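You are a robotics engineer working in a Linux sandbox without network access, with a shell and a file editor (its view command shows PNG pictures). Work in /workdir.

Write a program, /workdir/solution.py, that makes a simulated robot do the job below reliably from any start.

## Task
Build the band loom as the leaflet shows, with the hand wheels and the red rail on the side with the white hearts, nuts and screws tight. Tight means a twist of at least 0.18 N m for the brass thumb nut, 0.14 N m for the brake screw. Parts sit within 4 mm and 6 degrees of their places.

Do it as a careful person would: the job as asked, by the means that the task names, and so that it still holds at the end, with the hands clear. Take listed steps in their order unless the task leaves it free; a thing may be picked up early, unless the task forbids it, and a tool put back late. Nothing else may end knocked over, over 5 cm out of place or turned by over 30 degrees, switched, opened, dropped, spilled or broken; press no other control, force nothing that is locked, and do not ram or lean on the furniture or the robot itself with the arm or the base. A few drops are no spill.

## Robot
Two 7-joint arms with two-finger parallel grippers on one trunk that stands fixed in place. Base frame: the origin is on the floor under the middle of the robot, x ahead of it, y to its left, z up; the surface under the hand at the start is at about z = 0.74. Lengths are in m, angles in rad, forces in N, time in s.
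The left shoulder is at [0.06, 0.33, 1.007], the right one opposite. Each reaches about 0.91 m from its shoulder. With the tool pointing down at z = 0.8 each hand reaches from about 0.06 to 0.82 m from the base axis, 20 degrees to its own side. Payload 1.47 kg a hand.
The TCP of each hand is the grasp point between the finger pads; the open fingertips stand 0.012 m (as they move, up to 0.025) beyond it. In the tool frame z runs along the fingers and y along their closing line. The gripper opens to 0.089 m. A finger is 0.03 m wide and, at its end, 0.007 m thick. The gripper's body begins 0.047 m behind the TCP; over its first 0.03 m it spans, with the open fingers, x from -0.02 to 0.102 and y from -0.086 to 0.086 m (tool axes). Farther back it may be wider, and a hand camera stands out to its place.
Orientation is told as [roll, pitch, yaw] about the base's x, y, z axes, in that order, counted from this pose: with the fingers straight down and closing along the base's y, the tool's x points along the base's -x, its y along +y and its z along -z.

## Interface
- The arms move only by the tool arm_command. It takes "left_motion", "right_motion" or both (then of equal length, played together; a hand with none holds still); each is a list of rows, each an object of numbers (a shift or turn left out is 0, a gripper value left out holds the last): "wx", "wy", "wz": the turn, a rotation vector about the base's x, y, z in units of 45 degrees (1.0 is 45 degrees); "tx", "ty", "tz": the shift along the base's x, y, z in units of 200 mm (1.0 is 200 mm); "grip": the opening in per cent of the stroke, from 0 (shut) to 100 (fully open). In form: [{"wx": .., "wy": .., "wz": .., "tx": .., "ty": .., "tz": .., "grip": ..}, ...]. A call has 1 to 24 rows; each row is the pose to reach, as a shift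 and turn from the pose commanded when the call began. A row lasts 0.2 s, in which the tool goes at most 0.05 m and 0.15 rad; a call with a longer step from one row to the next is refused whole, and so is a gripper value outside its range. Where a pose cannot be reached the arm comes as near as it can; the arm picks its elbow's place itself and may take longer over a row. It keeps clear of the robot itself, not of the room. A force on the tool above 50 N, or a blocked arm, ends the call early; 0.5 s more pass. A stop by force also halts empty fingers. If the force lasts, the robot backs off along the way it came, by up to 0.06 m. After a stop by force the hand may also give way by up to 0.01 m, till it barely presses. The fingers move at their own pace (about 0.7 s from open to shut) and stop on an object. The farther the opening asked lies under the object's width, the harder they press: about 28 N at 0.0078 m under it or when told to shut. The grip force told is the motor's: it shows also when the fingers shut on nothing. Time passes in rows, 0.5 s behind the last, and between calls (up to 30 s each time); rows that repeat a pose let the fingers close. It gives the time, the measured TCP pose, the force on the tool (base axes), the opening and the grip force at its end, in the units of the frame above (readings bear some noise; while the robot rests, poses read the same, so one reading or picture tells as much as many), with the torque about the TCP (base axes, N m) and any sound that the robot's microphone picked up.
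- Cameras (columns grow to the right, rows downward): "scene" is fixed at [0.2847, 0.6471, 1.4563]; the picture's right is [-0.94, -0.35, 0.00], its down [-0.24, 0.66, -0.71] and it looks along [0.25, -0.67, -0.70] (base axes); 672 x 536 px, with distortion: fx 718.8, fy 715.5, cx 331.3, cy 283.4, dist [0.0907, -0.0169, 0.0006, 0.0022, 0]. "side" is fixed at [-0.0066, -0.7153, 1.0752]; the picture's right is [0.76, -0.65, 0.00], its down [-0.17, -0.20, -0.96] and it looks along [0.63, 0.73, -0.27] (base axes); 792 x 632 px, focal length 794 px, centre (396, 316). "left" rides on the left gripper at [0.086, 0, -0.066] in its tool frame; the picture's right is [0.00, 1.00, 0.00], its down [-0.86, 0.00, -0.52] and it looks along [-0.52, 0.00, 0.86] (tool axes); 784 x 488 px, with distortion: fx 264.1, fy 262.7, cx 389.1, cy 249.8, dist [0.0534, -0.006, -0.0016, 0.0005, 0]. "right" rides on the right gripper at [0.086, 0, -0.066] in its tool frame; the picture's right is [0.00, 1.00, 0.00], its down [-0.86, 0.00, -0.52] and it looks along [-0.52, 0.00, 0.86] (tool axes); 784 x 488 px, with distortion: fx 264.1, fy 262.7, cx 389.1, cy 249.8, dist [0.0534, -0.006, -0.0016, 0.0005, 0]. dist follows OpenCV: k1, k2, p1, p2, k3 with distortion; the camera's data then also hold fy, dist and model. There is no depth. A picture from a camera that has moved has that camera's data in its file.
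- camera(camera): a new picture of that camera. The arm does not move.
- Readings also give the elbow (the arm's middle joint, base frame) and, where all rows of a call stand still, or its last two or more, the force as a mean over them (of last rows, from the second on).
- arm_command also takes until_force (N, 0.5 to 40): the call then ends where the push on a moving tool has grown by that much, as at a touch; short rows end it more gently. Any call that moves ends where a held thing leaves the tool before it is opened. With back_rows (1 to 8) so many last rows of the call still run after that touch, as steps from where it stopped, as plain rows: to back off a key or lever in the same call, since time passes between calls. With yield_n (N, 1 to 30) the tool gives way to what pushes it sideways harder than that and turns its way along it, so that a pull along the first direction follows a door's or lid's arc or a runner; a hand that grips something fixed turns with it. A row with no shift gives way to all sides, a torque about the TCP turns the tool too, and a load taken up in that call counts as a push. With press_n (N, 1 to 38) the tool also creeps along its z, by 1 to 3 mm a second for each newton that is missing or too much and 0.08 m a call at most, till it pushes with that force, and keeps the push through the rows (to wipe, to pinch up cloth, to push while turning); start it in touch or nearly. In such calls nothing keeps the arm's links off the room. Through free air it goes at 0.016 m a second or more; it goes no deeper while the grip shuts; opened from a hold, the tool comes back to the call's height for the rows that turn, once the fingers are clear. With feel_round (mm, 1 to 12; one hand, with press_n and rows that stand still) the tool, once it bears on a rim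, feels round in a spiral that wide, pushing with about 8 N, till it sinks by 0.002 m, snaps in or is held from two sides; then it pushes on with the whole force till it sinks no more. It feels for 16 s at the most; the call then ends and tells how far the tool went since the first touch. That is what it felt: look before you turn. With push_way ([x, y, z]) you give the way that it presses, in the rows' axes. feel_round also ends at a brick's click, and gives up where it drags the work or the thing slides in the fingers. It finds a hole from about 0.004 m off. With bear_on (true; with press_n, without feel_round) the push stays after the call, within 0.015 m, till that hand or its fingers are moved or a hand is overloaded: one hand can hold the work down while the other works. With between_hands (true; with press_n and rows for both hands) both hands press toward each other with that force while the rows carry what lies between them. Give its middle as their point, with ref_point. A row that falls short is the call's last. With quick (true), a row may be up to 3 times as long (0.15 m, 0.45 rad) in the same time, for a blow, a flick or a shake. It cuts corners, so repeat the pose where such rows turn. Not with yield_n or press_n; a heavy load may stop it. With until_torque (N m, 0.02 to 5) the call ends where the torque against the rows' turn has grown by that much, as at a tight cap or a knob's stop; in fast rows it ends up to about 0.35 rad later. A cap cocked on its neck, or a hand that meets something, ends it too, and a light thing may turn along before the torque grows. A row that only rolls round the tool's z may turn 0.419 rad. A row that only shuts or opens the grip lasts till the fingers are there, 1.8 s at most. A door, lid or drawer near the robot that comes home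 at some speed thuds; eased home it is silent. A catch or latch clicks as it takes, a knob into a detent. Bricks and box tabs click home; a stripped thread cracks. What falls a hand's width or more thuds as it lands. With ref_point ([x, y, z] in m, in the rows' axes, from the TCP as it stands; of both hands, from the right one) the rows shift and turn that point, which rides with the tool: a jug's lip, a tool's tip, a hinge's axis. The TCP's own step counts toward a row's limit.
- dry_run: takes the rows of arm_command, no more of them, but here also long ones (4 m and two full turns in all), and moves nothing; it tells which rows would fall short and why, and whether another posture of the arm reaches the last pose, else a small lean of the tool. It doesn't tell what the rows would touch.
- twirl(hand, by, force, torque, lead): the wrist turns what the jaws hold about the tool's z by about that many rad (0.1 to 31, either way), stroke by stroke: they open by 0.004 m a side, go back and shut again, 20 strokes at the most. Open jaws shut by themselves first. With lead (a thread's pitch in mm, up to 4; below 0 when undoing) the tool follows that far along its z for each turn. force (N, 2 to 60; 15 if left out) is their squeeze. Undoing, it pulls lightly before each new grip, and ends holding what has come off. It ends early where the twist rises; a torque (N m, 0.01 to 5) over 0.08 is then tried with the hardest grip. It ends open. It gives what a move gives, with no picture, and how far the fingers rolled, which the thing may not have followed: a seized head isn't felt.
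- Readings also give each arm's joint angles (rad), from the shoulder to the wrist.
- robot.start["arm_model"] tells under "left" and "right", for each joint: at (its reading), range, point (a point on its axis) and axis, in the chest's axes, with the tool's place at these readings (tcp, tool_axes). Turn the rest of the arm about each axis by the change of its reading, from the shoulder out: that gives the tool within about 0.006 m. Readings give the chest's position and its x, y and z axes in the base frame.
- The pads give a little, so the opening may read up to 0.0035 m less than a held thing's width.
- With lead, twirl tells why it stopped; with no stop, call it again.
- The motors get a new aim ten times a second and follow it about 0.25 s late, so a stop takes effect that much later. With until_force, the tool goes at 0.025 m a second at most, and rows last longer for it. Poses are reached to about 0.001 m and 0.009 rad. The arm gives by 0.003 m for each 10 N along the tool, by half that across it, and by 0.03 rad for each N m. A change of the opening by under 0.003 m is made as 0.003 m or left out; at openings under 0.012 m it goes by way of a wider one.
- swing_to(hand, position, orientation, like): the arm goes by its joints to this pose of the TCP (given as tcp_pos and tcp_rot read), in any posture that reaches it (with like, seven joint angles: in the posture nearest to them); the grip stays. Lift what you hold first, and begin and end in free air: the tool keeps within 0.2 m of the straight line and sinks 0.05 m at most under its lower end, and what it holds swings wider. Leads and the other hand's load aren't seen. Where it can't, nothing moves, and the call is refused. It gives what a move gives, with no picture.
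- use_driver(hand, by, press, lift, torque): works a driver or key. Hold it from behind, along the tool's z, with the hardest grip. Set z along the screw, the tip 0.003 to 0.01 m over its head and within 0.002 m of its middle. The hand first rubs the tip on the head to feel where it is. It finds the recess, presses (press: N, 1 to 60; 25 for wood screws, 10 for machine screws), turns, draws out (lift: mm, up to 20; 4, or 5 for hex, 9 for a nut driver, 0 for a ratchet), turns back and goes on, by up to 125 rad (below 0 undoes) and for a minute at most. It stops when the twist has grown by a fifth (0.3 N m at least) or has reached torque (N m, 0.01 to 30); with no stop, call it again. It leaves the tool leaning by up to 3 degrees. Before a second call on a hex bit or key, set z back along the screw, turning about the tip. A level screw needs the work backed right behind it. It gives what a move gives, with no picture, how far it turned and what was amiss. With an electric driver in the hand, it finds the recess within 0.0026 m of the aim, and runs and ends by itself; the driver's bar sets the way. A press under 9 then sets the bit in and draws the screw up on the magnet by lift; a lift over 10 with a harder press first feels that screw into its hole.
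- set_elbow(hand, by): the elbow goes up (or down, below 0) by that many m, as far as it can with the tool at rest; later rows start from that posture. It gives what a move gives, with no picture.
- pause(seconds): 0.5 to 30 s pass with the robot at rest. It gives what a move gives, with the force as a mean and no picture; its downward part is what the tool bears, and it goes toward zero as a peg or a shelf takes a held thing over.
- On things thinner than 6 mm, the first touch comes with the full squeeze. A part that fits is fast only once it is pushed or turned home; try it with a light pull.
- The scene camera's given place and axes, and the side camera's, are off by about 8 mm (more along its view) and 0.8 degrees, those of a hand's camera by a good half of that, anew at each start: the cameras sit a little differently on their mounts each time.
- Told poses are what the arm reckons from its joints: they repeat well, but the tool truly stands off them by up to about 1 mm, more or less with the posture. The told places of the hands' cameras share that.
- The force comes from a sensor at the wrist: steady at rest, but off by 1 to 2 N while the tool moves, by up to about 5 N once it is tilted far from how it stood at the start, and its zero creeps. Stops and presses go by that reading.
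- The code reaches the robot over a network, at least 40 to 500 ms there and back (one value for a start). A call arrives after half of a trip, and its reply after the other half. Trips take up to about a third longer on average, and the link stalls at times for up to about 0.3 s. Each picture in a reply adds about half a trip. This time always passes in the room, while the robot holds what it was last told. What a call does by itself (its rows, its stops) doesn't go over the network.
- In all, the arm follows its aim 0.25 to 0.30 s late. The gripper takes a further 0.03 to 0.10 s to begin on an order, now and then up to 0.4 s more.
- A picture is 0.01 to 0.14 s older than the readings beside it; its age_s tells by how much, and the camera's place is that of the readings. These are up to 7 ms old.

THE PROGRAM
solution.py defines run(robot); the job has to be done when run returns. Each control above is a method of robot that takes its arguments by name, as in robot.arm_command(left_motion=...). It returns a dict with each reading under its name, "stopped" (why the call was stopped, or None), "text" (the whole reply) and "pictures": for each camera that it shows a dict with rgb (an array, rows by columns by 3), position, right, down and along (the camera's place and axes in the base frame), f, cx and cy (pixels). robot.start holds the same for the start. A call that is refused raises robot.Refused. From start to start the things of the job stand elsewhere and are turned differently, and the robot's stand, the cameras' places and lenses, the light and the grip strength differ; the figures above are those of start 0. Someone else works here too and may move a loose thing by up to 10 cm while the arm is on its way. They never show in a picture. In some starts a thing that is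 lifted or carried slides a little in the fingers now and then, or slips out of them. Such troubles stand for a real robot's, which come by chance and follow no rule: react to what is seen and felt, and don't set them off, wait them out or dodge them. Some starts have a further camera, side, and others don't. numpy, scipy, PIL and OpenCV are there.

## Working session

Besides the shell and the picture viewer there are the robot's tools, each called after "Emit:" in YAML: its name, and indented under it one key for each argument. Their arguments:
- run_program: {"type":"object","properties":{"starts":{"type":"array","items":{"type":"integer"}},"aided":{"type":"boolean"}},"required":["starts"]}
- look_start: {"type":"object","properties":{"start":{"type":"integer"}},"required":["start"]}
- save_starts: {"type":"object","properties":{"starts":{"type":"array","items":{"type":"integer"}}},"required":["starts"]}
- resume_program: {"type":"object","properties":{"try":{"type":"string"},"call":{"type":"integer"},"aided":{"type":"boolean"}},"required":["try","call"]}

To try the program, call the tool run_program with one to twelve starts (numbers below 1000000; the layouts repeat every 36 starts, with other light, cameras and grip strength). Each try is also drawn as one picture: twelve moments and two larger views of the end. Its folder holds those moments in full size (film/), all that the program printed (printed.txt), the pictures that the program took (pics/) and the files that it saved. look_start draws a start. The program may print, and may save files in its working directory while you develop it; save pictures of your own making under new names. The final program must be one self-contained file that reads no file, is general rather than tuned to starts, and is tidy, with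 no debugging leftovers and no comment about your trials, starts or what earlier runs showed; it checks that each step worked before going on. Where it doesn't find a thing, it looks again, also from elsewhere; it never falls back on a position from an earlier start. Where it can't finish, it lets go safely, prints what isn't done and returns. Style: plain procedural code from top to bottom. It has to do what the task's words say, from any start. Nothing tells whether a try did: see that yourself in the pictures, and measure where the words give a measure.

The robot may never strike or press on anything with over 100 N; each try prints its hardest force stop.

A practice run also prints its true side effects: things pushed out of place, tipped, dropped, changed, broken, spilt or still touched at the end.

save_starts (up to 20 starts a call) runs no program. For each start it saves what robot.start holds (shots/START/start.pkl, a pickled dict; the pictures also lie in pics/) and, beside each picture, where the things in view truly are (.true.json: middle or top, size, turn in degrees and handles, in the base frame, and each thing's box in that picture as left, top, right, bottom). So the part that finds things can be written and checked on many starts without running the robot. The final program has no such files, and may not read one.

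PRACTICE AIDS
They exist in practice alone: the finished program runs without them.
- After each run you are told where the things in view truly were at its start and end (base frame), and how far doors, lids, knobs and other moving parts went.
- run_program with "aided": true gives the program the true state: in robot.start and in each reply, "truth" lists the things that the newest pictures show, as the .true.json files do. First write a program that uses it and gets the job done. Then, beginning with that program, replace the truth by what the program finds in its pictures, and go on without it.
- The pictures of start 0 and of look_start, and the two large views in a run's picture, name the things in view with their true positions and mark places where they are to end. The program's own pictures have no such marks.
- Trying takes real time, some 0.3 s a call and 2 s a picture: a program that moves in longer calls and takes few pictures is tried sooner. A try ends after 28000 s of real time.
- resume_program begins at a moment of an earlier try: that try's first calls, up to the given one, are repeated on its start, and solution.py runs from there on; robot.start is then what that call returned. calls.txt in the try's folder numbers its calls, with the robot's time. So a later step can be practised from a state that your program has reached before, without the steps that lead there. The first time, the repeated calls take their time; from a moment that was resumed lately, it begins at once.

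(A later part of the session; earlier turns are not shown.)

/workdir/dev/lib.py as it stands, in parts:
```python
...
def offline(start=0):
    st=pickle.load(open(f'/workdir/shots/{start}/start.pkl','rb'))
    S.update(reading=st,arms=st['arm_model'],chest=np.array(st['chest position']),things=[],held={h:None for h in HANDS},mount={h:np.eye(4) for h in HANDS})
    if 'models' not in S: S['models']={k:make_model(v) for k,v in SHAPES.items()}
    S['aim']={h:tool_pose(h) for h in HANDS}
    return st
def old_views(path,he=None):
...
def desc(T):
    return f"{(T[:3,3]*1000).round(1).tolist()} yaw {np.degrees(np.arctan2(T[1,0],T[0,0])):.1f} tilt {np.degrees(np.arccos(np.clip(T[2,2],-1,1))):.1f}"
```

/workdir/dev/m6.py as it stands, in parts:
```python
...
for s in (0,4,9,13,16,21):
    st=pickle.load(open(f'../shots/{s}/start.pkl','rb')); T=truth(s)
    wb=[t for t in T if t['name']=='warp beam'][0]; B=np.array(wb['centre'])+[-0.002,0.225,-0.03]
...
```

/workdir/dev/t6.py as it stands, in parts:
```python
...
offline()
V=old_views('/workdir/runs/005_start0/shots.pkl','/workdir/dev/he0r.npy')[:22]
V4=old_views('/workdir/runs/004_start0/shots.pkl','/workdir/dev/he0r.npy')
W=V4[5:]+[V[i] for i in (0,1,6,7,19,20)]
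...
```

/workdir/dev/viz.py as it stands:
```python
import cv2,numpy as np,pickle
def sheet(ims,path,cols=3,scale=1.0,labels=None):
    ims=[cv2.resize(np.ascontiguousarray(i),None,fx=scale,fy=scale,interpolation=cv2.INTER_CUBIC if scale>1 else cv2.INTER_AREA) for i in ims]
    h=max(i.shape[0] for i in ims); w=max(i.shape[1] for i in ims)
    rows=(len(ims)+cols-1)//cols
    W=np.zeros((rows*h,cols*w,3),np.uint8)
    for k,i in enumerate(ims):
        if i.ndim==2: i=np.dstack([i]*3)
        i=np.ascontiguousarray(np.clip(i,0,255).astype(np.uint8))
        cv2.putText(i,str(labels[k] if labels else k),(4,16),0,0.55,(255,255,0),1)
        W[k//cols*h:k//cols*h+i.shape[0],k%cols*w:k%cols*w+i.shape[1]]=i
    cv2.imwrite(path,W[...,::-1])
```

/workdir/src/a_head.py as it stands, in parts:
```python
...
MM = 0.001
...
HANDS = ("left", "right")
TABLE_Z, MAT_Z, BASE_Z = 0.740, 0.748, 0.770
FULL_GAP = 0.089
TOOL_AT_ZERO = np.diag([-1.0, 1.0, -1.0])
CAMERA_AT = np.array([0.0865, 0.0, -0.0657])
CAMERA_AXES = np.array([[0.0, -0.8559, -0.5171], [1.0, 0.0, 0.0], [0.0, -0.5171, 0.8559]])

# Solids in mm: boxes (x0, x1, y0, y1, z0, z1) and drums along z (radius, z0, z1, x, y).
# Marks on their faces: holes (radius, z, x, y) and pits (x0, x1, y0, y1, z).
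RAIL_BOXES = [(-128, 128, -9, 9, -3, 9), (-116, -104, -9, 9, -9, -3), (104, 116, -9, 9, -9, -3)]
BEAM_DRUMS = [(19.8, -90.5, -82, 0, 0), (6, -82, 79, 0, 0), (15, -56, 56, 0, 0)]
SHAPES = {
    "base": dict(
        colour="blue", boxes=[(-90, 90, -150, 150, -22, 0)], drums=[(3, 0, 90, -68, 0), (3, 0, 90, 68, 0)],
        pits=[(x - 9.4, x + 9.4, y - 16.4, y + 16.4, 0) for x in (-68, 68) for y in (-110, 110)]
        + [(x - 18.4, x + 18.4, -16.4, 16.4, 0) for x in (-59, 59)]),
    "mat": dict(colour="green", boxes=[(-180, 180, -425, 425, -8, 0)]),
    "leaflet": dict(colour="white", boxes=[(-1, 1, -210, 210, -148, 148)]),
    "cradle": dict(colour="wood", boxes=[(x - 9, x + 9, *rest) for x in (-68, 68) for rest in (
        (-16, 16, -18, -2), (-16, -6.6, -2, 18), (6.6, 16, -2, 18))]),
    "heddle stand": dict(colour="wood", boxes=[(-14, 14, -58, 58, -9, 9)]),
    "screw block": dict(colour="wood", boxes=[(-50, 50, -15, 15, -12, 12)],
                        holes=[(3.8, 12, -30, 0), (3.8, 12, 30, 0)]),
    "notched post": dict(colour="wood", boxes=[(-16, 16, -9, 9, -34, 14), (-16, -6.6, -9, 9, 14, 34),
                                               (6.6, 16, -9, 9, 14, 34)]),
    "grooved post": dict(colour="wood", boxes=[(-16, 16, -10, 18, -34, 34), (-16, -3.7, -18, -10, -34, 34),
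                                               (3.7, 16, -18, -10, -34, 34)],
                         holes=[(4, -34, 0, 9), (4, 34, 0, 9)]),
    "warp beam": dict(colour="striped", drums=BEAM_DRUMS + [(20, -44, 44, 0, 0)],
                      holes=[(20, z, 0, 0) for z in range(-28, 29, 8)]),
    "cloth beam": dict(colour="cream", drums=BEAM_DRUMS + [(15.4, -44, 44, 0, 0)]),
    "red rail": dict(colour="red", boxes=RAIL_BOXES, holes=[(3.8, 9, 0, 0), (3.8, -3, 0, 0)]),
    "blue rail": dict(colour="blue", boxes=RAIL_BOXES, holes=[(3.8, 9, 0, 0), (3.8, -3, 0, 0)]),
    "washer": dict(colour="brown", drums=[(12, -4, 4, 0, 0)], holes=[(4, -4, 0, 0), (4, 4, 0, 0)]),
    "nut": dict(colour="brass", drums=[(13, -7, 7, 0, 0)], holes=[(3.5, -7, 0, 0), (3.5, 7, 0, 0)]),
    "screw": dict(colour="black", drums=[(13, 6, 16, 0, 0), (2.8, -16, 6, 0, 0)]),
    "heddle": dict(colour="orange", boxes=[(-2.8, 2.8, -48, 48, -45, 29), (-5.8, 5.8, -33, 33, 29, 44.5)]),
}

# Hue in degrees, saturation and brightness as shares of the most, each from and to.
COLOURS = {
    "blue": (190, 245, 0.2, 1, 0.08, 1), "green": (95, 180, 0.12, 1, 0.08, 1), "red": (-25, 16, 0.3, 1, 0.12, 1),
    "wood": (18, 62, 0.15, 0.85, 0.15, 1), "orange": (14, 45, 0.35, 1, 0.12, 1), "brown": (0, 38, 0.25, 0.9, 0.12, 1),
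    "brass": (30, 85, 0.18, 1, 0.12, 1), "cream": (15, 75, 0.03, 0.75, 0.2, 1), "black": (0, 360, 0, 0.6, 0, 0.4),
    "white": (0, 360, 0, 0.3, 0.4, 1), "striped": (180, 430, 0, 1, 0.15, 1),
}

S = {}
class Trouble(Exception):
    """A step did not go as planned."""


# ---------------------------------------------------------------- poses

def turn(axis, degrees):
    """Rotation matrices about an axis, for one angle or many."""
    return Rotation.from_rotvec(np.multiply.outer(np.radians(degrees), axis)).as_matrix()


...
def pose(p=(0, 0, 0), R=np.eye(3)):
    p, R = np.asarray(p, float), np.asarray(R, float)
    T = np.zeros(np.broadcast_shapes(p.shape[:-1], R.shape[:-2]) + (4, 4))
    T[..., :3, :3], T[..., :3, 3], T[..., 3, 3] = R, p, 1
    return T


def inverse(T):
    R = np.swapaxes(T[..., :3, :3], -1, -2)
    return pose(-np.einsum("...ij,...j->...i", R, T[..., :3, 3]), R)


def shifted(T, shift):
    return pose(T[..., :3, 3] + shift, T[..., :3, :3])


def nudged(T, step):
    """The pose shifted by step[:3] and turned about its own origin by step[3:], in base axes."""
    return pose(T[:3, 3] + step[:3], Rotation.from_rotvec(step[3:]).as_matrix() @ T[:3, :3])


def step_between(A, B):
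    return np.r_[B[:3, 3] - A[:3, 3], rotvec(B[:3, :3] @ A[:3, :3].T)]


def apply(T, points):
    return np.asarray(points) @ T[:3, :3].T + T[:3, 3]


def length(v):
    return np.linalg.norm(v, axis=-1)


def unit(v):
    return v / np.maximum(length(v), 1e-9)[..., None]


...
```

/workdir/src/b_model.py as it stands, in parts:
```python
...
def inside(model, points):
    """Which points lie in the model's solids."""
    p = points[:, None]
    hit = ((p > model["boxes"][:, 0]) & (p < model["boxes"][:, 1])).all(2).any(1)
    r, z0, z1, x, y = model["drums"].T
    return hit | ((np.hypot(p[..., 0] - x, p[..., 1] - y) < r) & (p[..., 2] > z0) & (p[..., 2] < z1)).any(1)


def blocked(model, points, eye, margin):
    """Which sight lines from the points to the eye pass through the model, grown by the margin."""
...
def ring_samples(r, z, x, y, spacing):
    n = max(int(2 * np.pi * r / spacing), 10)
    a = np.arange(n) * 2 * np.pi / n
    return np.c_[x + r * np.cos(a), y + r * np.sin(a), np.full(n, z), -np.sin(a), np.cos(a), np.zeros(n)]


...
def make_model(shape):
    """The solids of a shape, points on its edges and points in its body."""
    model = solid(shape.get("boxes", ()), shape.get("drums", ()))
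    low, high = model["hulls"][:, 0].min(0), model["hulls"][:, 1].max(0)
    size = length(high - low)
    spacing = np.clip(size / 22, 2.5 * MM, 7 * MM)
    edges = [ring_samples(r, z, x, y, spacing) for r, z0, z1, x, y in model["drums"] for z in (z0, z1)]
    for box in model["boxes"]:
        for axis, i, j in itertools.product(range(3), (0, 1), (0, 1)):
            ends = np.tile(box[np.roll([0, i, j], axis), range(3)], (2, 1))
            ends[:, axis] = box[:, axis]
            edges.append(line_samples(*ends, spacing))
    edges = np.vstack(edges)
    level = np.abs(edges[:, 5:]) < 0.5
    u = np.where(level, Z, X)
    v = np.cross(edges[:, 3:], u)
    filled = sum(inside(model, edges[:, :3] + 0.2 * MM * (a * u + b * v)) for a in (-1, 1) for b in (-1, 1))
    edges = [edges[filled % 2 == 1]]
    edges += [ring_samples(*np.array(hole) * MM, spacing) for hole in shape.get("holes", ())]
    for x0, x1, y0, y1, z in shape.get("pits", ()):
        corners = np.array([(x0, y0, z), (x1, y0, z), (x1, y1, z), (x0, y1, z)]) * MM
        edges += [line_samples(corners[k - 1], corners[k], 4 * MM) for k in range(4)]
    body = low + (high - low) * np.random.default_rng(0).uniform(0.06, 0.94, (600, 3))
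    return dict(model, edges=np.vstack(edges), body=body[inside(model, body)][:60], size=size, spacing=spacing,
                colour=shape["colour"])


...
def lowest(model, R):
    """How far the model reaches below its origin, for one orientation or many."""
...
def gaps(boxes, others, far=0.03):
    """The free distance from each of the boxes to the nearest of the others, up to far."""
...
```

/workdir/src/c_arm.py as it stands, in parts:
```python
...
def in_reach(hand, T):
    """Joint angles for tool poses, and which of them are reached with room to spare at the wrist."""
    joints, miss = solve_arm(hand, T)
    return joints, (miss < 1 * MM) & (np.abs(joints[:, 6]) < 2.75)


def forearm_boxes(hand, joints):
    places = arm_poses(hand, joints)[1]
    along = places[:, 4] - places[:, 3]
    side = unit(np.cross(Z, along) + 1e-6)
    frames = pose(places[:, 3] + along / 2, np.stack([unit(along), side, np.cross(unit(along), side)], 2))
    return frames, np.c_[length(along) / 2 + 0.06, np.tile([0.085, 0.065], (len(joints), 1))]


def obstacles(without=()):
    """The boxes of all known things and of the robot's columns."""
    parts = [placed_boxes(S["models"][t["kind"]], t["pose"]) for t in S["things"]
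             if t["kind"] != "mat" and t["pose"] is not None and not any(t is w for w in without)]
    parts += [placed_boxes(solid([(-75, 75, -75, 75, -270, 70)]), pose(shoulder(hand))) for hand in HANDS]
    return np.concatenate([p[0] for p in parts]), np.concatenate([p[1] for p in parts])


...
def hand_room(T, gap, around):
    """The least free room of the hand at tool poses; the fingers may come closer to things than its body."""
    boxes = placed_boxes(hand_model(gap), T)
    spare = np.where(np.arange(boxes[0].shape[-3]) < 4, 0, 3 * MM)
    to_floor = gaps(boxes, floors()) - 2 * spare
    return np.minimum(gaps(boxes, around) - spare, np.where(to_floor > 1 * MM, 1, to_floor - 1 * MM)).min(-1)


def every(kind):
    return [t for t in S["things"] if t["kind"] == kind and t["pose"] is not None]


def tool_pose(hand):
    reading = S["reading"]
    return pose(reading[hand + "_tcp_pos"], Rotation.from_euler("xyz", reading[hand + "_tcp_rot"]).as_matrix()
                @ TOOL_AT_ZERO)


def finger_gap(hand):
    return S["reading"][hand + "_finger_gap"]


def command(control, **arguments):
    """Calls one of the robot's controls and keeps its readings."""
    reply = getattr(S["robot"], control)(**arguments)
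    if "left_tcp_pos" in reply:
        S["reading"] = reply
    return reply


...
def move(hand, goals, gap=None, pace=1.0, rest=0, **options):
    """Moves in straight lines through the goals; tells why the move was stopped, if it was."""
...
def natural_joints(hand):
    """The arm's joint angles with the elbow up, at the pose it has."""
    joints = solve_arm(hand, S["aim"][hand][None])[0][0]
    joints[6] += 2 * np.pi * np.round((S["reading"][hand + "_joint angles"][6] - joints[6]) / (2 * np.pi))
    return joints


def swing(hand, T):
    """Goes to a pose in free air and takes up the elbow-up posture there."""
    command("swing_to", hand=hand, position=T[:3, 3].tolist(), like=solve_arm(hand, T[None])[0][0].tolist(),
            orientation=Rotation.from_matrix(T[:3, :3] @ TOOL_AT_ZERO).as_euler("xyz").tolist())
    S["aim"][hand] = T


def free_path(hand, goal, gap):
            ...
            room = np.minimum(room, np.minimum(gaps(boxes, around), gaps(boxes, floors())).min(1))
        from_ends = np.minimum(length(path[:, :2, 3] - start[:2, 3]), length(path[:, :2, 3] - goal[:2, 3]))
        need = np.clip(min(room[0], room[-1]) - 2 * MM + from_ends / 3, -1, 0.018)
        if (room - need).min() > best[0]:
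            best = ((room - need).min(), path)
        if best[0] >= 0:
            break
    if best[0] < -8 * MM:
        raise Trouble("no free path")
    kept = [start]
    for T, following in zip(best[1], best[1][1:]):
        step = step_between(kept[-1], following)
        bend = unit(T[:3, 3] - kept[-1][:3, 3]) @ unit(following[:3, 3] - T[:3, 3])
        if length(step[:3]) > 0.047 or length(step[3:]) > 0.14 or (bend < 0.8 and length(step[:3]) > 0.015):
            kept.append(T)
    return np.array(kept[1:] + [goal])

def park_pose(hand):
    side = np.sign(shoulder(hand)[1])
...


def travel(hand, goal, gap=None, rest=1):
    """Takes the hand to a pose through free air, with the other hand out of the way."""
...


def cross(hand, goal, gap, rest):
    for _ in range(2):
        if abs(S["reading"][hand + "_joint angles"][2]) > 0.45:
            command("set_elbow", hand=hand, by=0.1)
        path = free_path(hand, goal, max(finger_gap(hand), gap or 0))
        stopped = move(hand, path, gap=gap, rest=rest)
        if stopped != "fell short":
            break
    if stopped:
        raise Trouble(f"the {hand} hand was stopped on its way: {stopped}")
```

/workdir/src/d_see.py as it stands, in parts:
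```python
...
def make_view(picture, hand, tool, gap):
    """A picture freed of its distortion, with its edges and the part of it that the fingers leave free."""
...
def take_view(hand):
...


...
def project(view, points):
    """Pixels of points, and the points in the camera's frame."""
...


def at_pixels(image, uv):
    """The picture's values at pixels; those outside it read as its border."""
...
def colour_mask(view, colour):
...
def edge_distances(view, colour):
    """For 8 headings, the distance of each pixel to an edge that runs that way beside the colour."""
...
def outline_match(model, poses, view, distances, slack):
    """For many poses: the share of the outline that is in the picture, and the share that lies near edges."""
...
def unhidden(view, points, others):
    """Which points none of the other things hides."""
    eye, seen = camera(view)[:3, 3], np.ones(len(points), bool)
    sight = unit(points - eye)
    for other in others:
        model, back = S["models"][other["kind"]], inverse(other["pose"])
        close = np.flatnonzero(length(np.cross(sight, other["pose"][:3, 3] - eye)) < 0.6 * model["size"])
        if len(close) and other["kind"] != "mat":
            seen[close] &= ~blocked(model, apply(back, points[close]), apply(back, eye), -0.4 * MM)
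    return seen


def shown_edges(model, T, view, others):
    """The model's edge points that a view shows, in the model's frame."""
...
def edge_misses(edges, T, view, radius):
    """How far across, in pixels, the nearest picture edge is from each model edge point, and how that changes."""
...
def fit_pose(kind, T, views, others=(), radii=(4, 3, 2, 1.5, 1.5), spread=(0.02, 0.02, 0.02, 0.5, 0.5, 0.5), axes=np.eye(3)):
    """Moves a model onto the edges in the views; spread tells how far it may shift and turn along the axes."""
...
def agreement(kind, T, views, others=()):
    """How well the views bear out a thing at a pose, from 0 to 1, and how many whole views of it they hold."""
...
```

View /workdir/pics/a.png

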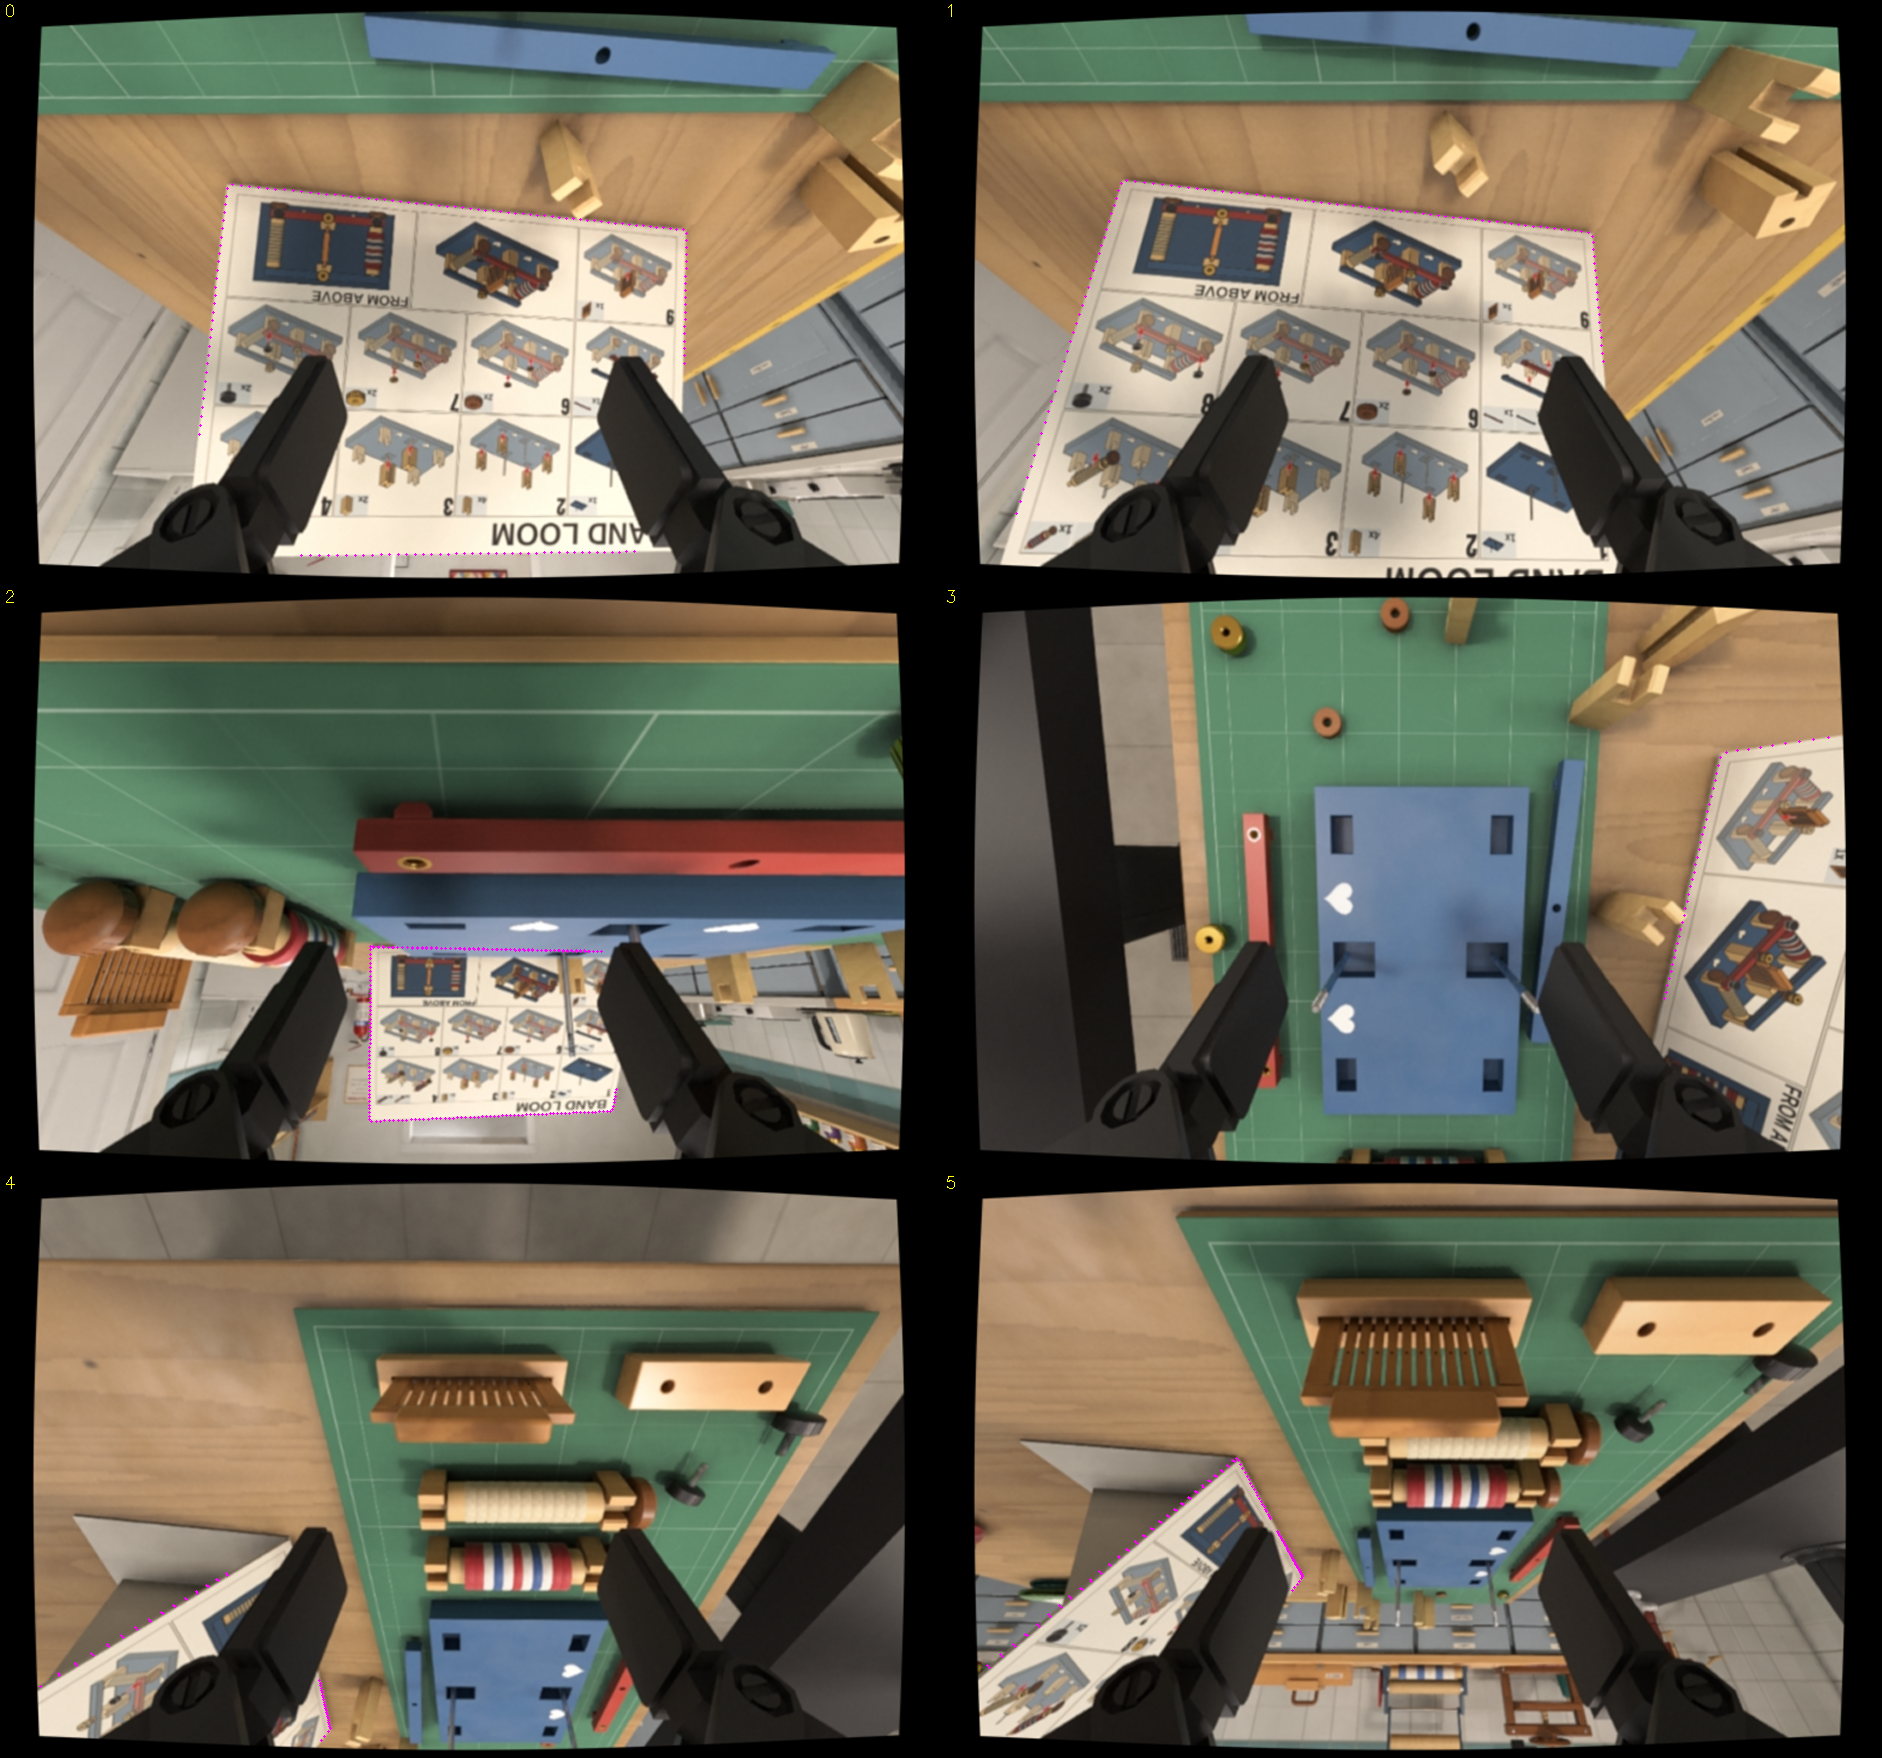

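```bash
cd /workdir; df -h . | tail -1; python3 - <<'E'
import pickle,numpy as np
P=[]
for s in range(36):
    st=pickle.load(open(f'shots/{s}/start.pkl','rb')); P.append(st['left_tcp_pos']+st['right_tcp_pos']+[st['left_tcp_rot'][2],st['right_tcp_rot'][2]]+list(st['chest position']))
P=np.array(P); print(P.min(0),P.max(0))
p='src/a_head.py'; s=open(p).read()
old=s[s.index('# Solids in mm'):s.index('# Hue in')]
new='''# Solids in mm: boxes (x0, x1, y0, y1, z0, z1) and drums along z (radius, z0, z1, x, y).
# Marks on their faces: rings (radius, z, x, y) and pits (x0, x1, y0, y1, z).
# Rests are the ways in which a thing may lie: turns about its x and y in degrees.
RAIL_BOXES = [(-127.7, 127.7, -9, 9, -2.7, 9), (-115.5, -104.5, -9, 9, -9, -2.7), (104.5, 115.5, -9, 9, -9, -2.7)]
RAIL_RINGS = [(3.7, 9, 0, 0), (3.7, -2.7, 0, 0)]
BEAM_DRUMS = [(19.8, -90.5, -82, 0, 0), (6, -82, 79, 0, 0), (15, -56, 56, 0, 0)]
UPRIGHT, ANY_FACE = [(0, 0)], [(0, 0), (90, 0), (180, 0), (270, 0), (0, 90), (0, 270)]
SHAPES = {
    "base": dict(
        colour="blue", rests=UPRIGHT, boxes=[(-90, 90, -150, 150, -22, 0)],
        drums=[(3, 0, 90, -68, 0), (3, 0, 90, 68, 0)],
        pits=[(x - 9.4, x + 9.4, y - 16.4, y + 16.4, 0) for x in (-68, 68) for y in (-110, 110)]
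        + [(x - 18.4, x + 18.4, -16.4, 16.4, 0) for x in (-59, 59)]),
    "mat": dict(colour="green", rests=UPRIGHT, boxes=[(-180, 180, -425, 425, -8, 0)]),
    "leaflet": dict(colour="white", rests=[(0, 30)], boxes=[(-1, 1, -210.5, 210.5, -151, 151)]),
    "cradle": dict(colour="wood", rests=UPRIGHT, boxes=[(x - 9, x + 9, *rest) for x in (-68, 68) for rest in (
        (-16, 16, -18, -2), (-16, -6.3, -2, 17.7), (6.3, 16, -2, 17.7))]),
    "heddle stand": dict(colour="wood", rests=UPRIGHT, boxes=[(-14, 14, -58, 58, -9, 10)]),
    "screw block": dict(colour="wood", rests=UPRIGHT, boxes=[(-50, 50, -15, 15, -12, 12)],
                        rings=[(3.8, 12, -30, 0), (3.8, 12, 30, 0)]),
    "notched post": dict(colour="wood", rests=ANY_FACE, boxes=[
        (-16, 16, -9, 9, -34, 14), (-16, -6.6, -9, 9, 14, 34), (6.6, 16, -9, 9, 14, 34)]),
    "grooved post": dict(colour="wood", rests=ANY_FACE, rings=[(4, -34, 0, 9), (4, 34, 0, 9)], boxes=[
        (-16, 16, -10, 18, -34, 34), (-16, -3.7, -18, -10, -34, 34), (3.7, 16, -18, -10, -34, 34)]),
    "warp beam": dict(colour="striped", rests=[(0, 90)], drums=BEAM_DRUMS + [(20, -44, 44, 0, 0)],
                      rings=[(20, z, 0, 0) for z in range(-28, 29, 8)]),
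    "cloth beam": dict(colour="cream", rests=[(0, 90)], drums=BEAM_DRUMS + [(15.4, -44, 44, 0, 0)]),
    "red rail": dict(colour="red", rests=ANY_FACE[:3], boxes=RAIL_BOXES,
                     rings=RAIL_RINGS + [(2.8, z, x, 0) for x in (-110, 110) for z in (-9, 9)]),
    "blue rail": dict(colour="blue", rests=ANY_FACE[:3], boxes=RAIL_BOXES, rings=RAIL_RINGS),
    "washer": dict(colour="brown", rests=[(a, 0) for a in (0, 20, 40, 65, 90)], drums=[(11.6, -3.8, 3.8, 0, 0)],
                   rings=[(3.7, -3.8, 0, 0), (3.7, 3.8, 0, 0)]),
    "nut": dict(colour="brass", rests=[(a, 0) for a in (0, 20, 40, 65, 90, 140, 180)],
                drums=[(12.8, -3, 7, 0, 0), (7, -7, -3, 0, 0)], rings=[(3.3, -7, 0, 0), (3.3, 7, 0, 0)]),
    "screw": dict(colour="black", rests=[(a, 0) for a in (0, 30, 65, 90, 115, 180)],
                  drums=[(12.6, 6.5, 15.5, 0, 0), (2.8, -15.5, 6.5, 0, 0)]),
    "heddle": dict(colour="orange", rests=[(0, 0), (0, 90)],
                   boxes=[(-2.8, 2.8, -48, 48, -45, 29), (-5.8, 5.8, -33, 33, 29, 44.5)]),
}

'''
s=s.replace(old,new); open(p,'w').write(s)
p='src/b_model.py'; s=open(p).read()
s=s.replace('ring_samples(*np.array(hole) * MM, spacing) for hole in shape.get("holes", ())','ring_samples(*np.array(ring) * MM, spacing) for ring in shape.get("rings", ())')
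s=s.replace('''                colour=shape["colour"])''','''                colour=shape["colour"], rests=shape.get("rests"))''')
open(p,'w').write(s)
E
sed -i 's/holes=/rings=/g' dev/t*.py
cat > src/e_find.py <<'E'


# ---------------------------------------------------------------- finding things

def covers(kind, points, margin):
    """Which points lie over the mat or the base, grown by the margin."""
    over = np.zeros(len(points), bool)
    for thing in every(kind):
        reach = S["models"][kind]["boxes"][0, 1, :2] + margin
        over |= (np.abs(apply(inverse(thing["pose"]), points)[:, :2]) < reach).all(1)
    return over


def grounds(middle, reach, step, margin):
    """Grid points round a place on each surface that may bear a thing there."""
    x, y = np.meshgrid(*(np.arange(-r, r + step, step) for r in np.broadcast_to(reach, 2)))
    points = np.c_[x.ravel() + middle[0], y.ravel() + middle[1], np.zeros(x.size)]
    on_mat = covers("mat", points, margin) | (not every("mat"))
    return [points[~covers("mat", points, -margin) & ~covers("base", points, -margin)] + TABLE_Z * Z,
            points[on_mat & ~covers("base", points, -margin)] + MAT_Z * Z,
            points[covers("base", points, margin)] + BASE_Z * Z]


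def guesses(kind, views, middle, reach):
    """Poses at which a thing of this kind may lie near a place, the likeliest first."""
    model = S["models"][kind]
    step = np.clip(model["size"] / 14, 2.5 * MM, 8 * MM)
    distances = [edge_distances(view, model["colour"]) for view in views]
    coloured = [cv2.dilate(colour_mask(view, model["colour"]).astype(np.uint8), np.ones((7, 7))) for view in views]
    nearest = [d.min(0) for d in distances]
    thickness = np.sort(model["hulls"][:, 1].max(0) - model["hulls"][:, 0].min(0))[1]
    poses = []
    for about_x, about_y in model["rests"]:
        rest = turn(X, about_x) @ turn(Y, about_y)
        headings = np.arange(0, 360, max(np.degrees(2.6 * step / model["size"]), 4))
        if not len(model["boxes"]) and abs(rest[2, 2]) > 0.99:
            headings = headings[:1]
        seeds = np.vstack(grounds(middle, reach, step, min(model["size"] / 3, 0.03))) + lowest(model, rest) * Z
        votes = np.zeros((2, len(seeds)))
        for view, colour, near in zip(views, coloured, nearest):
            uv, local = project(view, seeds)
            free = at_pixels(view["free"], uv)
            likely = at_pixels(near, uv) * local[:, 2] / view["f"] < thickness / 2 + step
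            votes += [free, free & likely & (at_pixels(colour, uv) > 0)]
        seeds = seeds[(votes[1] >= min(len(views), 2)) & (votes[1] >= 0.7 * votes[0])]
        poses.append(pose(seeds[:, None], turn(Z, headings) @ rest).reshape(-1, 4, 4).astype(np.float32))
    poses = np.concatenate(poses)
    tally = np.zeros((len(poses), 2))
    for view, distance in zip(views, distances):
        framed = np.flatnonzero(at_pixels(view["framed"], project(view, poses[:, :3, 3])[0]))
        for first in range(0, len(framed), 4000):
            some = framed[first:first + 4000]
            tally[some] += np.transpose(outline_match(model, poses[some], view, distance, step))
        keep = tally[:, 1] > 0.42 * tally[:, 0] - 0.08
        poses, tally = poses[keep], tally[keep]
    return poses[np.argsort(-tally[:, 1] / (tally[:, 0] + 0.6))].astype(float)


def overlaps(kind, T, others):
    body = apply(T, S["models"][kind]["body"])
    return any(inside(S["models"][t["kind"]], apply(inverse(t["pose"]), body)).mean() > 0.25 for t in others)


def nearest_views(views, point, count):
    """The views that show a point from nearest by."""
    showing = [view for view in views if at_pixels(view["free"], project(view, point)[0])]
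    return sorted(showing, key=lambda view: length(project(view, point)[1]))[:count]


def candidates(kind, views, middle, reach, places, others):
    """The best fitting thing of this kind at each of the likeliest places."""
    model, poses, found = S["models"][kind], guesses(kind, views, middle, reach)[:20000], []
    while len(poses) and len(found) < places:
        here = length(poses[:, :3, 3] - poses[0, :3, 3]) < min(0.25 * model["size"], 0.03)
        tries, poses = poses[here], poses[~here]
        if overlaps(kind, tries[0], others):
            continue
        near, fits = nearest_views(views, tries[0, :3, 3], 7), []
        while len(tries) and len(fits) < 5:
            T = fit_pose(kind, tries[0], near, others, radii=(5, 4, 3, 2))
            fits.append((merit(kind, T, near, others), T))
            alike = np.einsum("nij,ij->n", tries[:, :3, :3], tries[0, :3, :3]) > 2.8
            tries = tries[~alike]
            if max(fit[0] for fit in fits) < 0.3 and len(fits) > 1:
                break
        T = fit_pose(kind, max(fits, key=lambda fit: fit[0])[1], near, others, radii=(2, 1.5, 1.5))
        found.append(dict(kind=kind, pose=T, merit=merit(kind, T, near, others)))
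    return found


def merit(kind, T, views, others):
    score, count = agreement(kind, T, views, others)
    return score * count / (count + 0.25)


def known(without=()):
    return [t for t in S["things"] if t["pose"] is not None and not any(t is w for w in without)]


def find(things, views, middle, reach, least=0.4):
    """Gives these things the best fitting poses near a place; those that don't show are left without one."""
    for thing in things:
        thing["pose"] = None
    kinds = [thing["kind"] for thing in things]
    found = [c for kind in sorted(set(kinds)) for c in candidates(kind, views, middle, reach, len(kinds) + 3, known())]
    for c in sorted(found, key=lambda c: -c["merit"]):
        waiting = [t for t in things if t["kind"] == c["kind"] and t["pose"] is None]
        if waiting and c["merit"] > least and not overlaps(c["kind"], c["pose"], known()):
            waiting[0].update(c)
    return all(thing["pose"] is not None for thing in things)


def look(hand, target, count, distance=0.26):
    """Takes pictures of a place from sides that differ as much as the arm allows."""
    ray = CAMERA_AXES @ unit(np.array([0, -0.3, 1]))
    downward = turn(Y, np.degrees(np.arcsin(-ray[0]))) @ TOOL_AT_ZERO
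    leans = [np.eye(3)] + [turn(turn(Z, a) @ X, b) for a in range(0, 360, 30) for b in (18, 33, 48)]
    R = (np.array(leans)[:, None] @ turn(Z, np.arange(0, 360, 30)) @ downward).reshape(-1, 3, 3)
    R = R[R[:, 2, 2] < -0.7]
    tools, rays = pose(target - R @ (CAMERA_AT + distance * ray), R), R @ ray
    joints, usable = in_reach(hand, tools)
    around = obstacles()
    usable &= (hand_room(tools, FULL_GAP, around) > 0.015) & (gaps(forearm_boxes(hand, joints), around) > 0.015)
    for other in known():
        if length(other["pose"][:3, 3] - target) > 0.03 and other["kind"] not in ("mat", "base"):
            back = inverse(other["pose"])
            usable &= ~blocked(S["models"][other["kind"]], apply(back, target - distance * rays), apply(back, target), 0)
    views, fresh = [], np.full(len(R), 2.0)
    while len(views) < count and usable.any():
        effort = np.abs(joints - natural_joints(hand)).max(1)
        k = np.argmax(np.where(usable, fresh - 0.2 * effort - 2 * np.abs(rays[:, 2] + 0.92) - R[:, 2, 2], -9))
        usable[k] = False
        try:
            travel(hand, tools[k], FULL_GAP)
        except Blocked:
            continue
        views.append(take_view(hand))
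        apart = np.arccos(np.clip((np.einsum("nij,ij->n", R, R[k]) - 1) / 2, -1, 1))
        fresh = np.minimum(fresh, np.minimum(length(rays - rays[k]) / 0.6, 1) + np.minimum(apart / 1.4, 1))
    return views


def calibrate(hand, views):
    """Finds how the hand's camera truly sits on its mount, together with the pose of the base."""
    base, model = every("base")[0], S["models"]["base"]
    prior = np.diag(1 / np.square([1, 1, 1e-5, 1e-5, 1e-5, 1] + [0.01] * 3 + [0.02] * 3))
    for radius in (12, 10, 8, 6, 4, 3, 2, 1.5, 1.5):
        H, g = prior.copy(), np.zeros(12)
        for view in views:
            edges = shown_edges(model, base["pose"], view, known([base]))
            e = edge_misses(edges[np.abs(edges[:, 2]) < 1e-4], base["pose"], view, radius)
            J = np.c_[e["by_thing"], e["by_camera"]]
            H, g = H + J.T * e["weight"] @ J, g + J.T * e["weight"] @ e["miss"]
        step = np.linalg.solve(H, g)
        base["pose"] = nudged(base["pose"], step[:6])
        S["mount"][hand] = S["mount"][hand] @ nudged(np.eye(4), step[6:])
    return agreement("base", base["pose"], views)[0]
E
python3 - <<'E'
p='/workdir/src/a_head.py'; s=open(p).read()
s=s.replace('''    """A step did not go as planned."""
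''','''    """A step did not go as planned."""


class Blocked(Trouble):
    """The hand can't get to a pose."""
''')
open(p,'w').write(s)
p='/workdir/src/c_arm.py'; s=open(p).read()
s=s.replace('raise Trouble("no free path")','raise Blocked("no free path")')
s=s.replace('''        raise Trouble(f"the {hand} hand was stopped on its way: {stopped}")''','''        raise (Blocked if stopped == "fell short" else Trouble)(f"the {hand} hand was stopped on its way: {stopped}")''')
open(p,'w').write(s)
E
cd dev; cat > t7.py <<'E'
from lib import *
offline()
V=old_views('/workdir/runs/005_start0/shots.pkl')
t0=time.time()
base=dict(kind='base',pose=None); S['things']=[base]
print(find([base],[V[1],V[4]],(0.55,0),(0.3,0.3),0.2),desc(base['pose']),base['merit'],time.time()-t0)
base['pose']=pose([*base['pose'][:2,3],BASE_Z],turn(Z,np.degrees(np.arctan2(base['pose'][1,0],base['pose'][0,0]))))
print(calibrate('right',[V[i] for i in (0,1,2,4,5,7)]),desc(base['pose']),step_between(np.eye(4),S['mount']['right'])*1000,np.load('he0r.npy')*1000)
S['things'].append(dict(kind='mat',pose=pose((.4896,-.0205,.748))))
W=[V[i] for i in (0,1,2,3,4,5,6,7,9,10,13,14,17)]
for g in (['leaflet'],['warp beam','cloth beam'],['cradle']*2,['heddle'],['heddle stand','screw block'],['red rail','blue rail'],['notched post']*4+['grooved post']*2,['nut']*2+['washer']*2,['screw']*2):
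    th=[dict(kind=k,pose=None) for k in g]; S['things']+=th; t0=time.time()
    find(th,W,(0.6,-0.02),(0.32,0.46))
    for t in th: print(t['kind'],t['pose'] is not None and (desc(t['pose']),round(t['merit'],2)))
    print('   time',time.time()-t0)
E
python3 t7.py
```

```text
/dev/vda        252G  1.9G   80G   3% /
[ 3.5160e-01  8.4800e-02  9.9440e-01  3.5940e-01 -2.3790e-01  1.0014e+00
 -5.0000e-03 -7.0000e-03 -2.0000e-04 -2.0000e-04  1.0067e+00] [ 4.9520e-01  6.8090e-01  1.1012e+00  4.5960e-01 -5.6300e-02  1.1012e+00
  2.0000e-03  9.0000e-03  3.0000e-04  2.0000e-04  1.0072e+00]
True [515.5, -26.3, 772.9] yaw -0.2 tilt 0.2 0.33895439047420567 0.4691038131713867
0.8642675599834698 [509.4, -20.3, 770.0] yaw -0.0 tilt 0.0 [-1.1136  3.788   4.2102 -5.9024 -4.1149 -3.4864] [ 6.1582  3.9025  3.2643 -1.0274  3.6652  4.3925]
leaflet False
   time 1.0470340251922607
warp beam ('[519.3, -244.8, 768.9] yaw -90.5 tilt 90.0', np.float64(0.68))
cloth beam ('[519.3, -314.9, 769.1] yaw -90.0 tilt 90.0', np.float64(0.62))
   time 3.8699374198913574
cradle ('[519.1, -314.6, 765.1] yaw -0.1 tilt 0.1', np.float64(0.65))
cradle False
   time 1.497318983078003
heddle ('[558.7, -406.9, 793.7] yaw -87.6 tilt 0.6', np.float64(0.49))
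   time 1.372124195098877
heddle stand ('[558.7, -406.5, 754.4] yaw 89.8 tilt 3.8', np.float64(0.6))
screw block ('[409.2, -404.7, 759.0] yaw -0.1 tilt 0.9', np.float64(0.79))
   time 2.458728313446045
red rail ('[363.3, -22.2, 754.6] yaw -90.6 tilt 1.6', np.float64(0.72))
blue rail ('[630.7, 25.7, 760.7] yaw -93.9 tilt 179.8', np.float64(0.71))
   time 3.0753204822540283
notched post ('[539.8, 269.4, 780.3] yaw 83.1 tilt 0.5', np.float64(0.7))
notched post ('[656.8, 194.7, 779.9] yaw -13.0 tilt 0.6', np.float64(0.67))
notched post ('[653.9, 354.3, 780.1] yaw -28.0 tilt 2.5', np.float64(0.64))
notched post ('[693.3, 21.4, 772.0] yaw 48.5 tilt 0.1', np.float64(0.62))
grooved post ('[523.5, 330.0, 779.4] yaw -136.5 tilt 0.4', np.float64(0.64))
grooved post ('[724.1, 255.3, 769.7] yaw 110.1 tilt 179.1', np.float64(0.63))
   time 12.358260869979858
nut ('[346.5, 256.4, 751.5] yaw 11.7 tilt 2.5', np.float64(0.7))
nut ('[315.7, -5.3, 753.0] yaw 3.6 tilt 1.8', np.float64(0.63))
washer ('[427.7, 185.9, 752.1] yaw 43.0 tilt 45.2', np.float64(0.56))
washer ('[752.5, -184.1, 754.3] yaw 78.6 tilt 46.2', np.float64(0.43))
   time 21.763150453567505
screw ('[388.6, -329.7, 760.2] yaw 165.3 tilt 90.0', np.float64(0.68))
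screw ('[334.8, -366.5, 760.1] yaw 1.7 tilt 89.9', np.float64(0.57))
   time 3.2409791946411133
```

```bash
cd /workdir/dev; cat > t8.py <<'E'
from lib import *
offline()
V=old_views('/workdir/runs/005_start0/shots.pkl','/workdir/dev/he0r.npy')
V4=old_views('/workdir/runs/004_start0/shots.pkl','/workdir/dev/he0r.npy')
S['things']=[dict(kind='base',pose=pose((.5094,-.0204,.77))),dict(kind='mat',pose=pose((.4896,-.0205,.748)))]
T=pose((.8305,-.053,.874),turn(Z,-7.4)@turn(Y,30))
W=[V[i] for i in (0,1,2,3,4,5,6,7,9,10,13,14,17)]+V4[:2]+V4[4:6]+V4[10:]
m=S['models']['leaflet']
for v in W:
    uv=project(v,T[:3,3])[0]
    print(at_pixels(v['free'],uv),at_pixels(colour_mask(v,'white'),uv),np.round(outline_match(m,T[None],v,edge_distances(v,'white'),0.008),2).ravel())
E
python3 t8.py
```

```text
False False [0.33 0.32]
False False [0.28 0.25]
False False [0. 0.]
False False [0. 0.]
False False [0.19 0.18]
False False [0.17 0.13]
False False [0.19 0.16]
False False [0.22 0.21]
False False [0.14 0.13]
False False [0.14 0.13]
False False [0. 0.]
False False [0.19 0.17]
False False [0. 0.]
True True [0.22 0.19]
False False [0.11 0.08]
False False [0.19 0.17]
True True [0.75 0.71]
True True [0.28 0.25]
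```

```bash
cd /workdir; python3 - <<'E'
p='src/a_head.py'; s=open(p).read()
s=s.replace('boxes=[(-1, 1, -210.5, 210.5, -151, 151)]','boxes=[(-1, 1, -210.5, 210.5, -12, 290)]')
open(p,'w').write(s)
p='src/b_model.py'; s=open(p).read()
s=s.replace('''                colour=shape["colour"], rests''','''                radius=length(np.maximum(-low, high)), colour=shape["colour"], rests''')
open(p,'w').write(s)
p='src/d_see.py'; s=open(p).read()
s=s.replace('< 0.6 * model["size"])','< model["radius"])')
open(p,'w').write(s)
E
cat > src/f_survey.py <<'E'


# ---------------------------------------------------------------- the first look round

def set_up(robot):
    start = robot.start
    S.update(robot=robot, reading=start, arms=start["arm_model"], chest=np.array(start["chest position"]), things=[],
             held=dict.fromkeys(HANDS), mount={hand: np.eye(4) for hand in HANDS},
             models={kind: make_model(shape) for kind, shape in SHAPES.items()})
    S["aim"] = {hand: tool_pose(hand) for hand in HANDS}
    for hand in HANDS:
        move(hand, shifted(S["aim"][hand], Z * (1.1 - S["aim"][hand][2, 3])), gap=FULL_GAP)
    for hand in HANDS:
        swing(hand, park_pose(hand))


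def add(*kinds):
    things = [dict(kind=kind, pose=None) for kind in kinds]
    S["things"] += things
    return things


def levelled(T, height):
    return pose([*T[:2, 3], height], turn(Z, np.degrees(np.arctan2(T[1, 0], T[0, 0]))))


def on_base(x, y, z=0):
    """A point given in mm from the middle of the base's top, with the hearts toward -x."""
    return apply(every("base")[0]["pose"], np.array([x, y, z]) * MM)


def find_base():
    """Finds the base and the leaflet from high above, and turns the base's frame by the hearts."""
    base, leaflet = add("base", "leaflet")
    views = []
    for hand, y in (("left", 0.05), ("left", 0.2), ("right", -0.15)):
        views += look(hand, np.array([0.58, y, MAT_Z]), 3, 0.43)
        if find([base], views[::-1], (0.55, 0), (0.35, 0.4), 0.15) and find([leaflet], views, (0.8, 0), 0.3, 0.15):
            break
    else:
        raise Trouble("the base or the leaflet was not found")
    base["pose"] = levelled(base["pose"], BASE_Z)
    whiteness = [sum(at_pixels(view["rgb"], project(view, on_base(x, y))[0]).min()
                     for y in (-55, 55) for view in nearest_views(views, on_base(0, 0), 3)) for x in (-69, 69)]
    if whiteness[1] > whiteness[0]:
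        base["pose"] = base["pose"] @ pose(R=turn(Z, 180))
    return views


def find_mat(views):
    """The mat is the green patch round the base."""
    x, y = np.meshgrid(np.arange(-500, 500, 4), np.arange(-700, 700, 4))
    points = apply(every("base")[0]["pose"], np.stack([x, y, np.full(x.shape, -22)], 2) * MM)
    votes = np.zeros(x.shape)
    for view in views:
        uv = project(view, points)[0]
        votes += at_pixels(view["free"], uv) * (at_pixels(colour_mask(view, "green"), uv) - 0.4)
    green = cv2.morphologyEx((votes > 0.5).astype(np.uint8), cv2.MORPH_OPEN, np.ones((3, 3)))
    patch = max(cv2.findContours(green, cv2.RETR_EXTERNAL, cv2.CHAIN_APPROX_NONE)[0], key=cv2.contourArea)
    corners = cv2.boxPoints(cv2.minAreaRect(points[patch[:, 0, 1], patch[:, 0, 0], :2].astype(np.float32)))
    short = min(corners[1] - corners[0], corners[2] - corners[1], key=length)
    guess = pose([*corners.mean(0), MAT_Z], turn(Z, np.degrees(np.arctan2(short[1], short[0]))))
    fitted = fit_pose("mat", guess, views, known(), (8, 6, 4, 3, 2), (0.02, 0.02, 1e-5, 1e-5, 1e-5, 0.1))
    add("mat")[0]["pose"] = fitted


def look_round():
    """Takes pictures of the whole work place with both hands, and calibrates their cameras on the base."""
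    views = find_base()
    middle = on_base(0, 0)
    for hand, places in (("left", [(-0.08, 0.27), (0.16, 0.27)]), ("right", [(-0.1, -0.3), (0.1, -0.3)])):
        of_base = look(hand, middle, 4)
        for _ in range(3):
            if calibrate(hand, of_base) > 0.6:
                break
            S["mount"][hand] = np.eye(4)
            of_base += look(hand, middle, 2, 0.22)
        else:
            raise Trouble(f"the {hand} camera could not be calibrated")
        views += of_base
        for x, y in places:
            views += look(hand, middle + [x, y, 0], 2)
    return views
E
cat > dev/rec.py <<'E'
"""dev: logging and recording around the src modules"""
import lib,pickle,time,traceback,numpy as np,cv2
from lib import S,desc
T0=time.time(); REC=[]
def log(*a):
    with open('log.txt','a') as f: print(f"[{time.time()-T0:5.0f} {S['reading']['time'] if 'reading' in S else 0:6.1f}]",*a,file=f)
lib.log=log
_cmd=lib.command; NC=[0]
def command(control,**k):
    r=_cmd(control,**k); NC[0]+=1
    if control=='camera':
        h=k['camera']; p=dict(r['pictures'][h]); p['rgb']=cv2.imencode('.png',p['rgb'])[1]
        REC.append(dict(picture=p,hand=h,tool=lib.tool_pose(h),gap=lib.finger_gap(h),truth=r.get('truth'),call=NC[0],mount=S['mount'][h].copy(),things=[dict(kind=t['kind'],pose=t['pose']) for t in S['things']],held=S['held'][h] and dict(kind=S['held'][h]['kind'],in_hand=S['held'][h]['in_hand'])))
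        log(f'#{NC[0]} picture {len(REC)-1}',h)
    elif control=='dry_run': log(f'#{NC[0]} dry',r['text'][:200])
    else:
        h=k.get('hand') or ('left' if 'left_motion' in k else 'right')
        o={a:b for a,b in k.items() if a not in('hand','left_motion','right_motion','position','orientation','like')}
        log(f"#{NC[0]} {control[:5]} {h[0]} n={len(k.get(h+'_motion',[]))} {o or ''} p={np.round(np.array(r[h+'_tcp_pos'])*1000,1).tolist()} r={np.round(np.degrees(r[h+'_tcp_rot'])).astype(int).tolist()} F={r[h+'_contact_force']} gap={r[h+'_finger_gap']*1000:.1f}/{r[h+'_grasp_force']} q3,5,7={np.round(r[h+'_joint angles'],1)[[2,4,6]].tolist()} {r['stopped'] or ''}")
        if control!='arm_command' and control!='swing_to' or o.get('feel_round') or 'short' in r['text'] or 'sound' in r['text']: log('    ',[l for l in r['text'].split('\n') if not l.startswith(('left_','right_','chest','time'))])
    return r
lib.command=command
def save(name='rec.pkl'):
    pickle.dump(dict(rec=REC,things=S['things'],mount=S['mount'],start_truth=S['robot'].start.get('truth')),open(name,'wb'))
E
cat >> dev/lib.py <<'E'
def load(run):
    d=pickle.load(open(glob.glob(f'/workdir/runs/{run}*/rec.pkl')[0],'rb')); S['mount']=d['mount']; S['things']=d['things']; return d
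def rview(r):
    p=dict(r['picture']); p['rgb']=cv2.imdecode(p['rgb'],1); return make_view(p,r['hand'],r['tool'],r['gap'])
E
cat > solution.py <<'E'
import sys; sys.path.insert(0,'/workdir/dev')
import lib,rec,traceback
from lib import *
def run(robot):
    try:
        set_up(robot); views=look_round(); find_mat(views)
        for t in S['things']: rec.log(t['kind'],desc(t['pose']),t.get('merit'))
        for h in HANDS: rec.log(h,step_between(np.eye(4),S['mount'][h])*1000)
    except Exception: print(traceback.format_exc()); rec.log(traceback.format_exc())
    rec.save()
E
```

```text
(no output)
```

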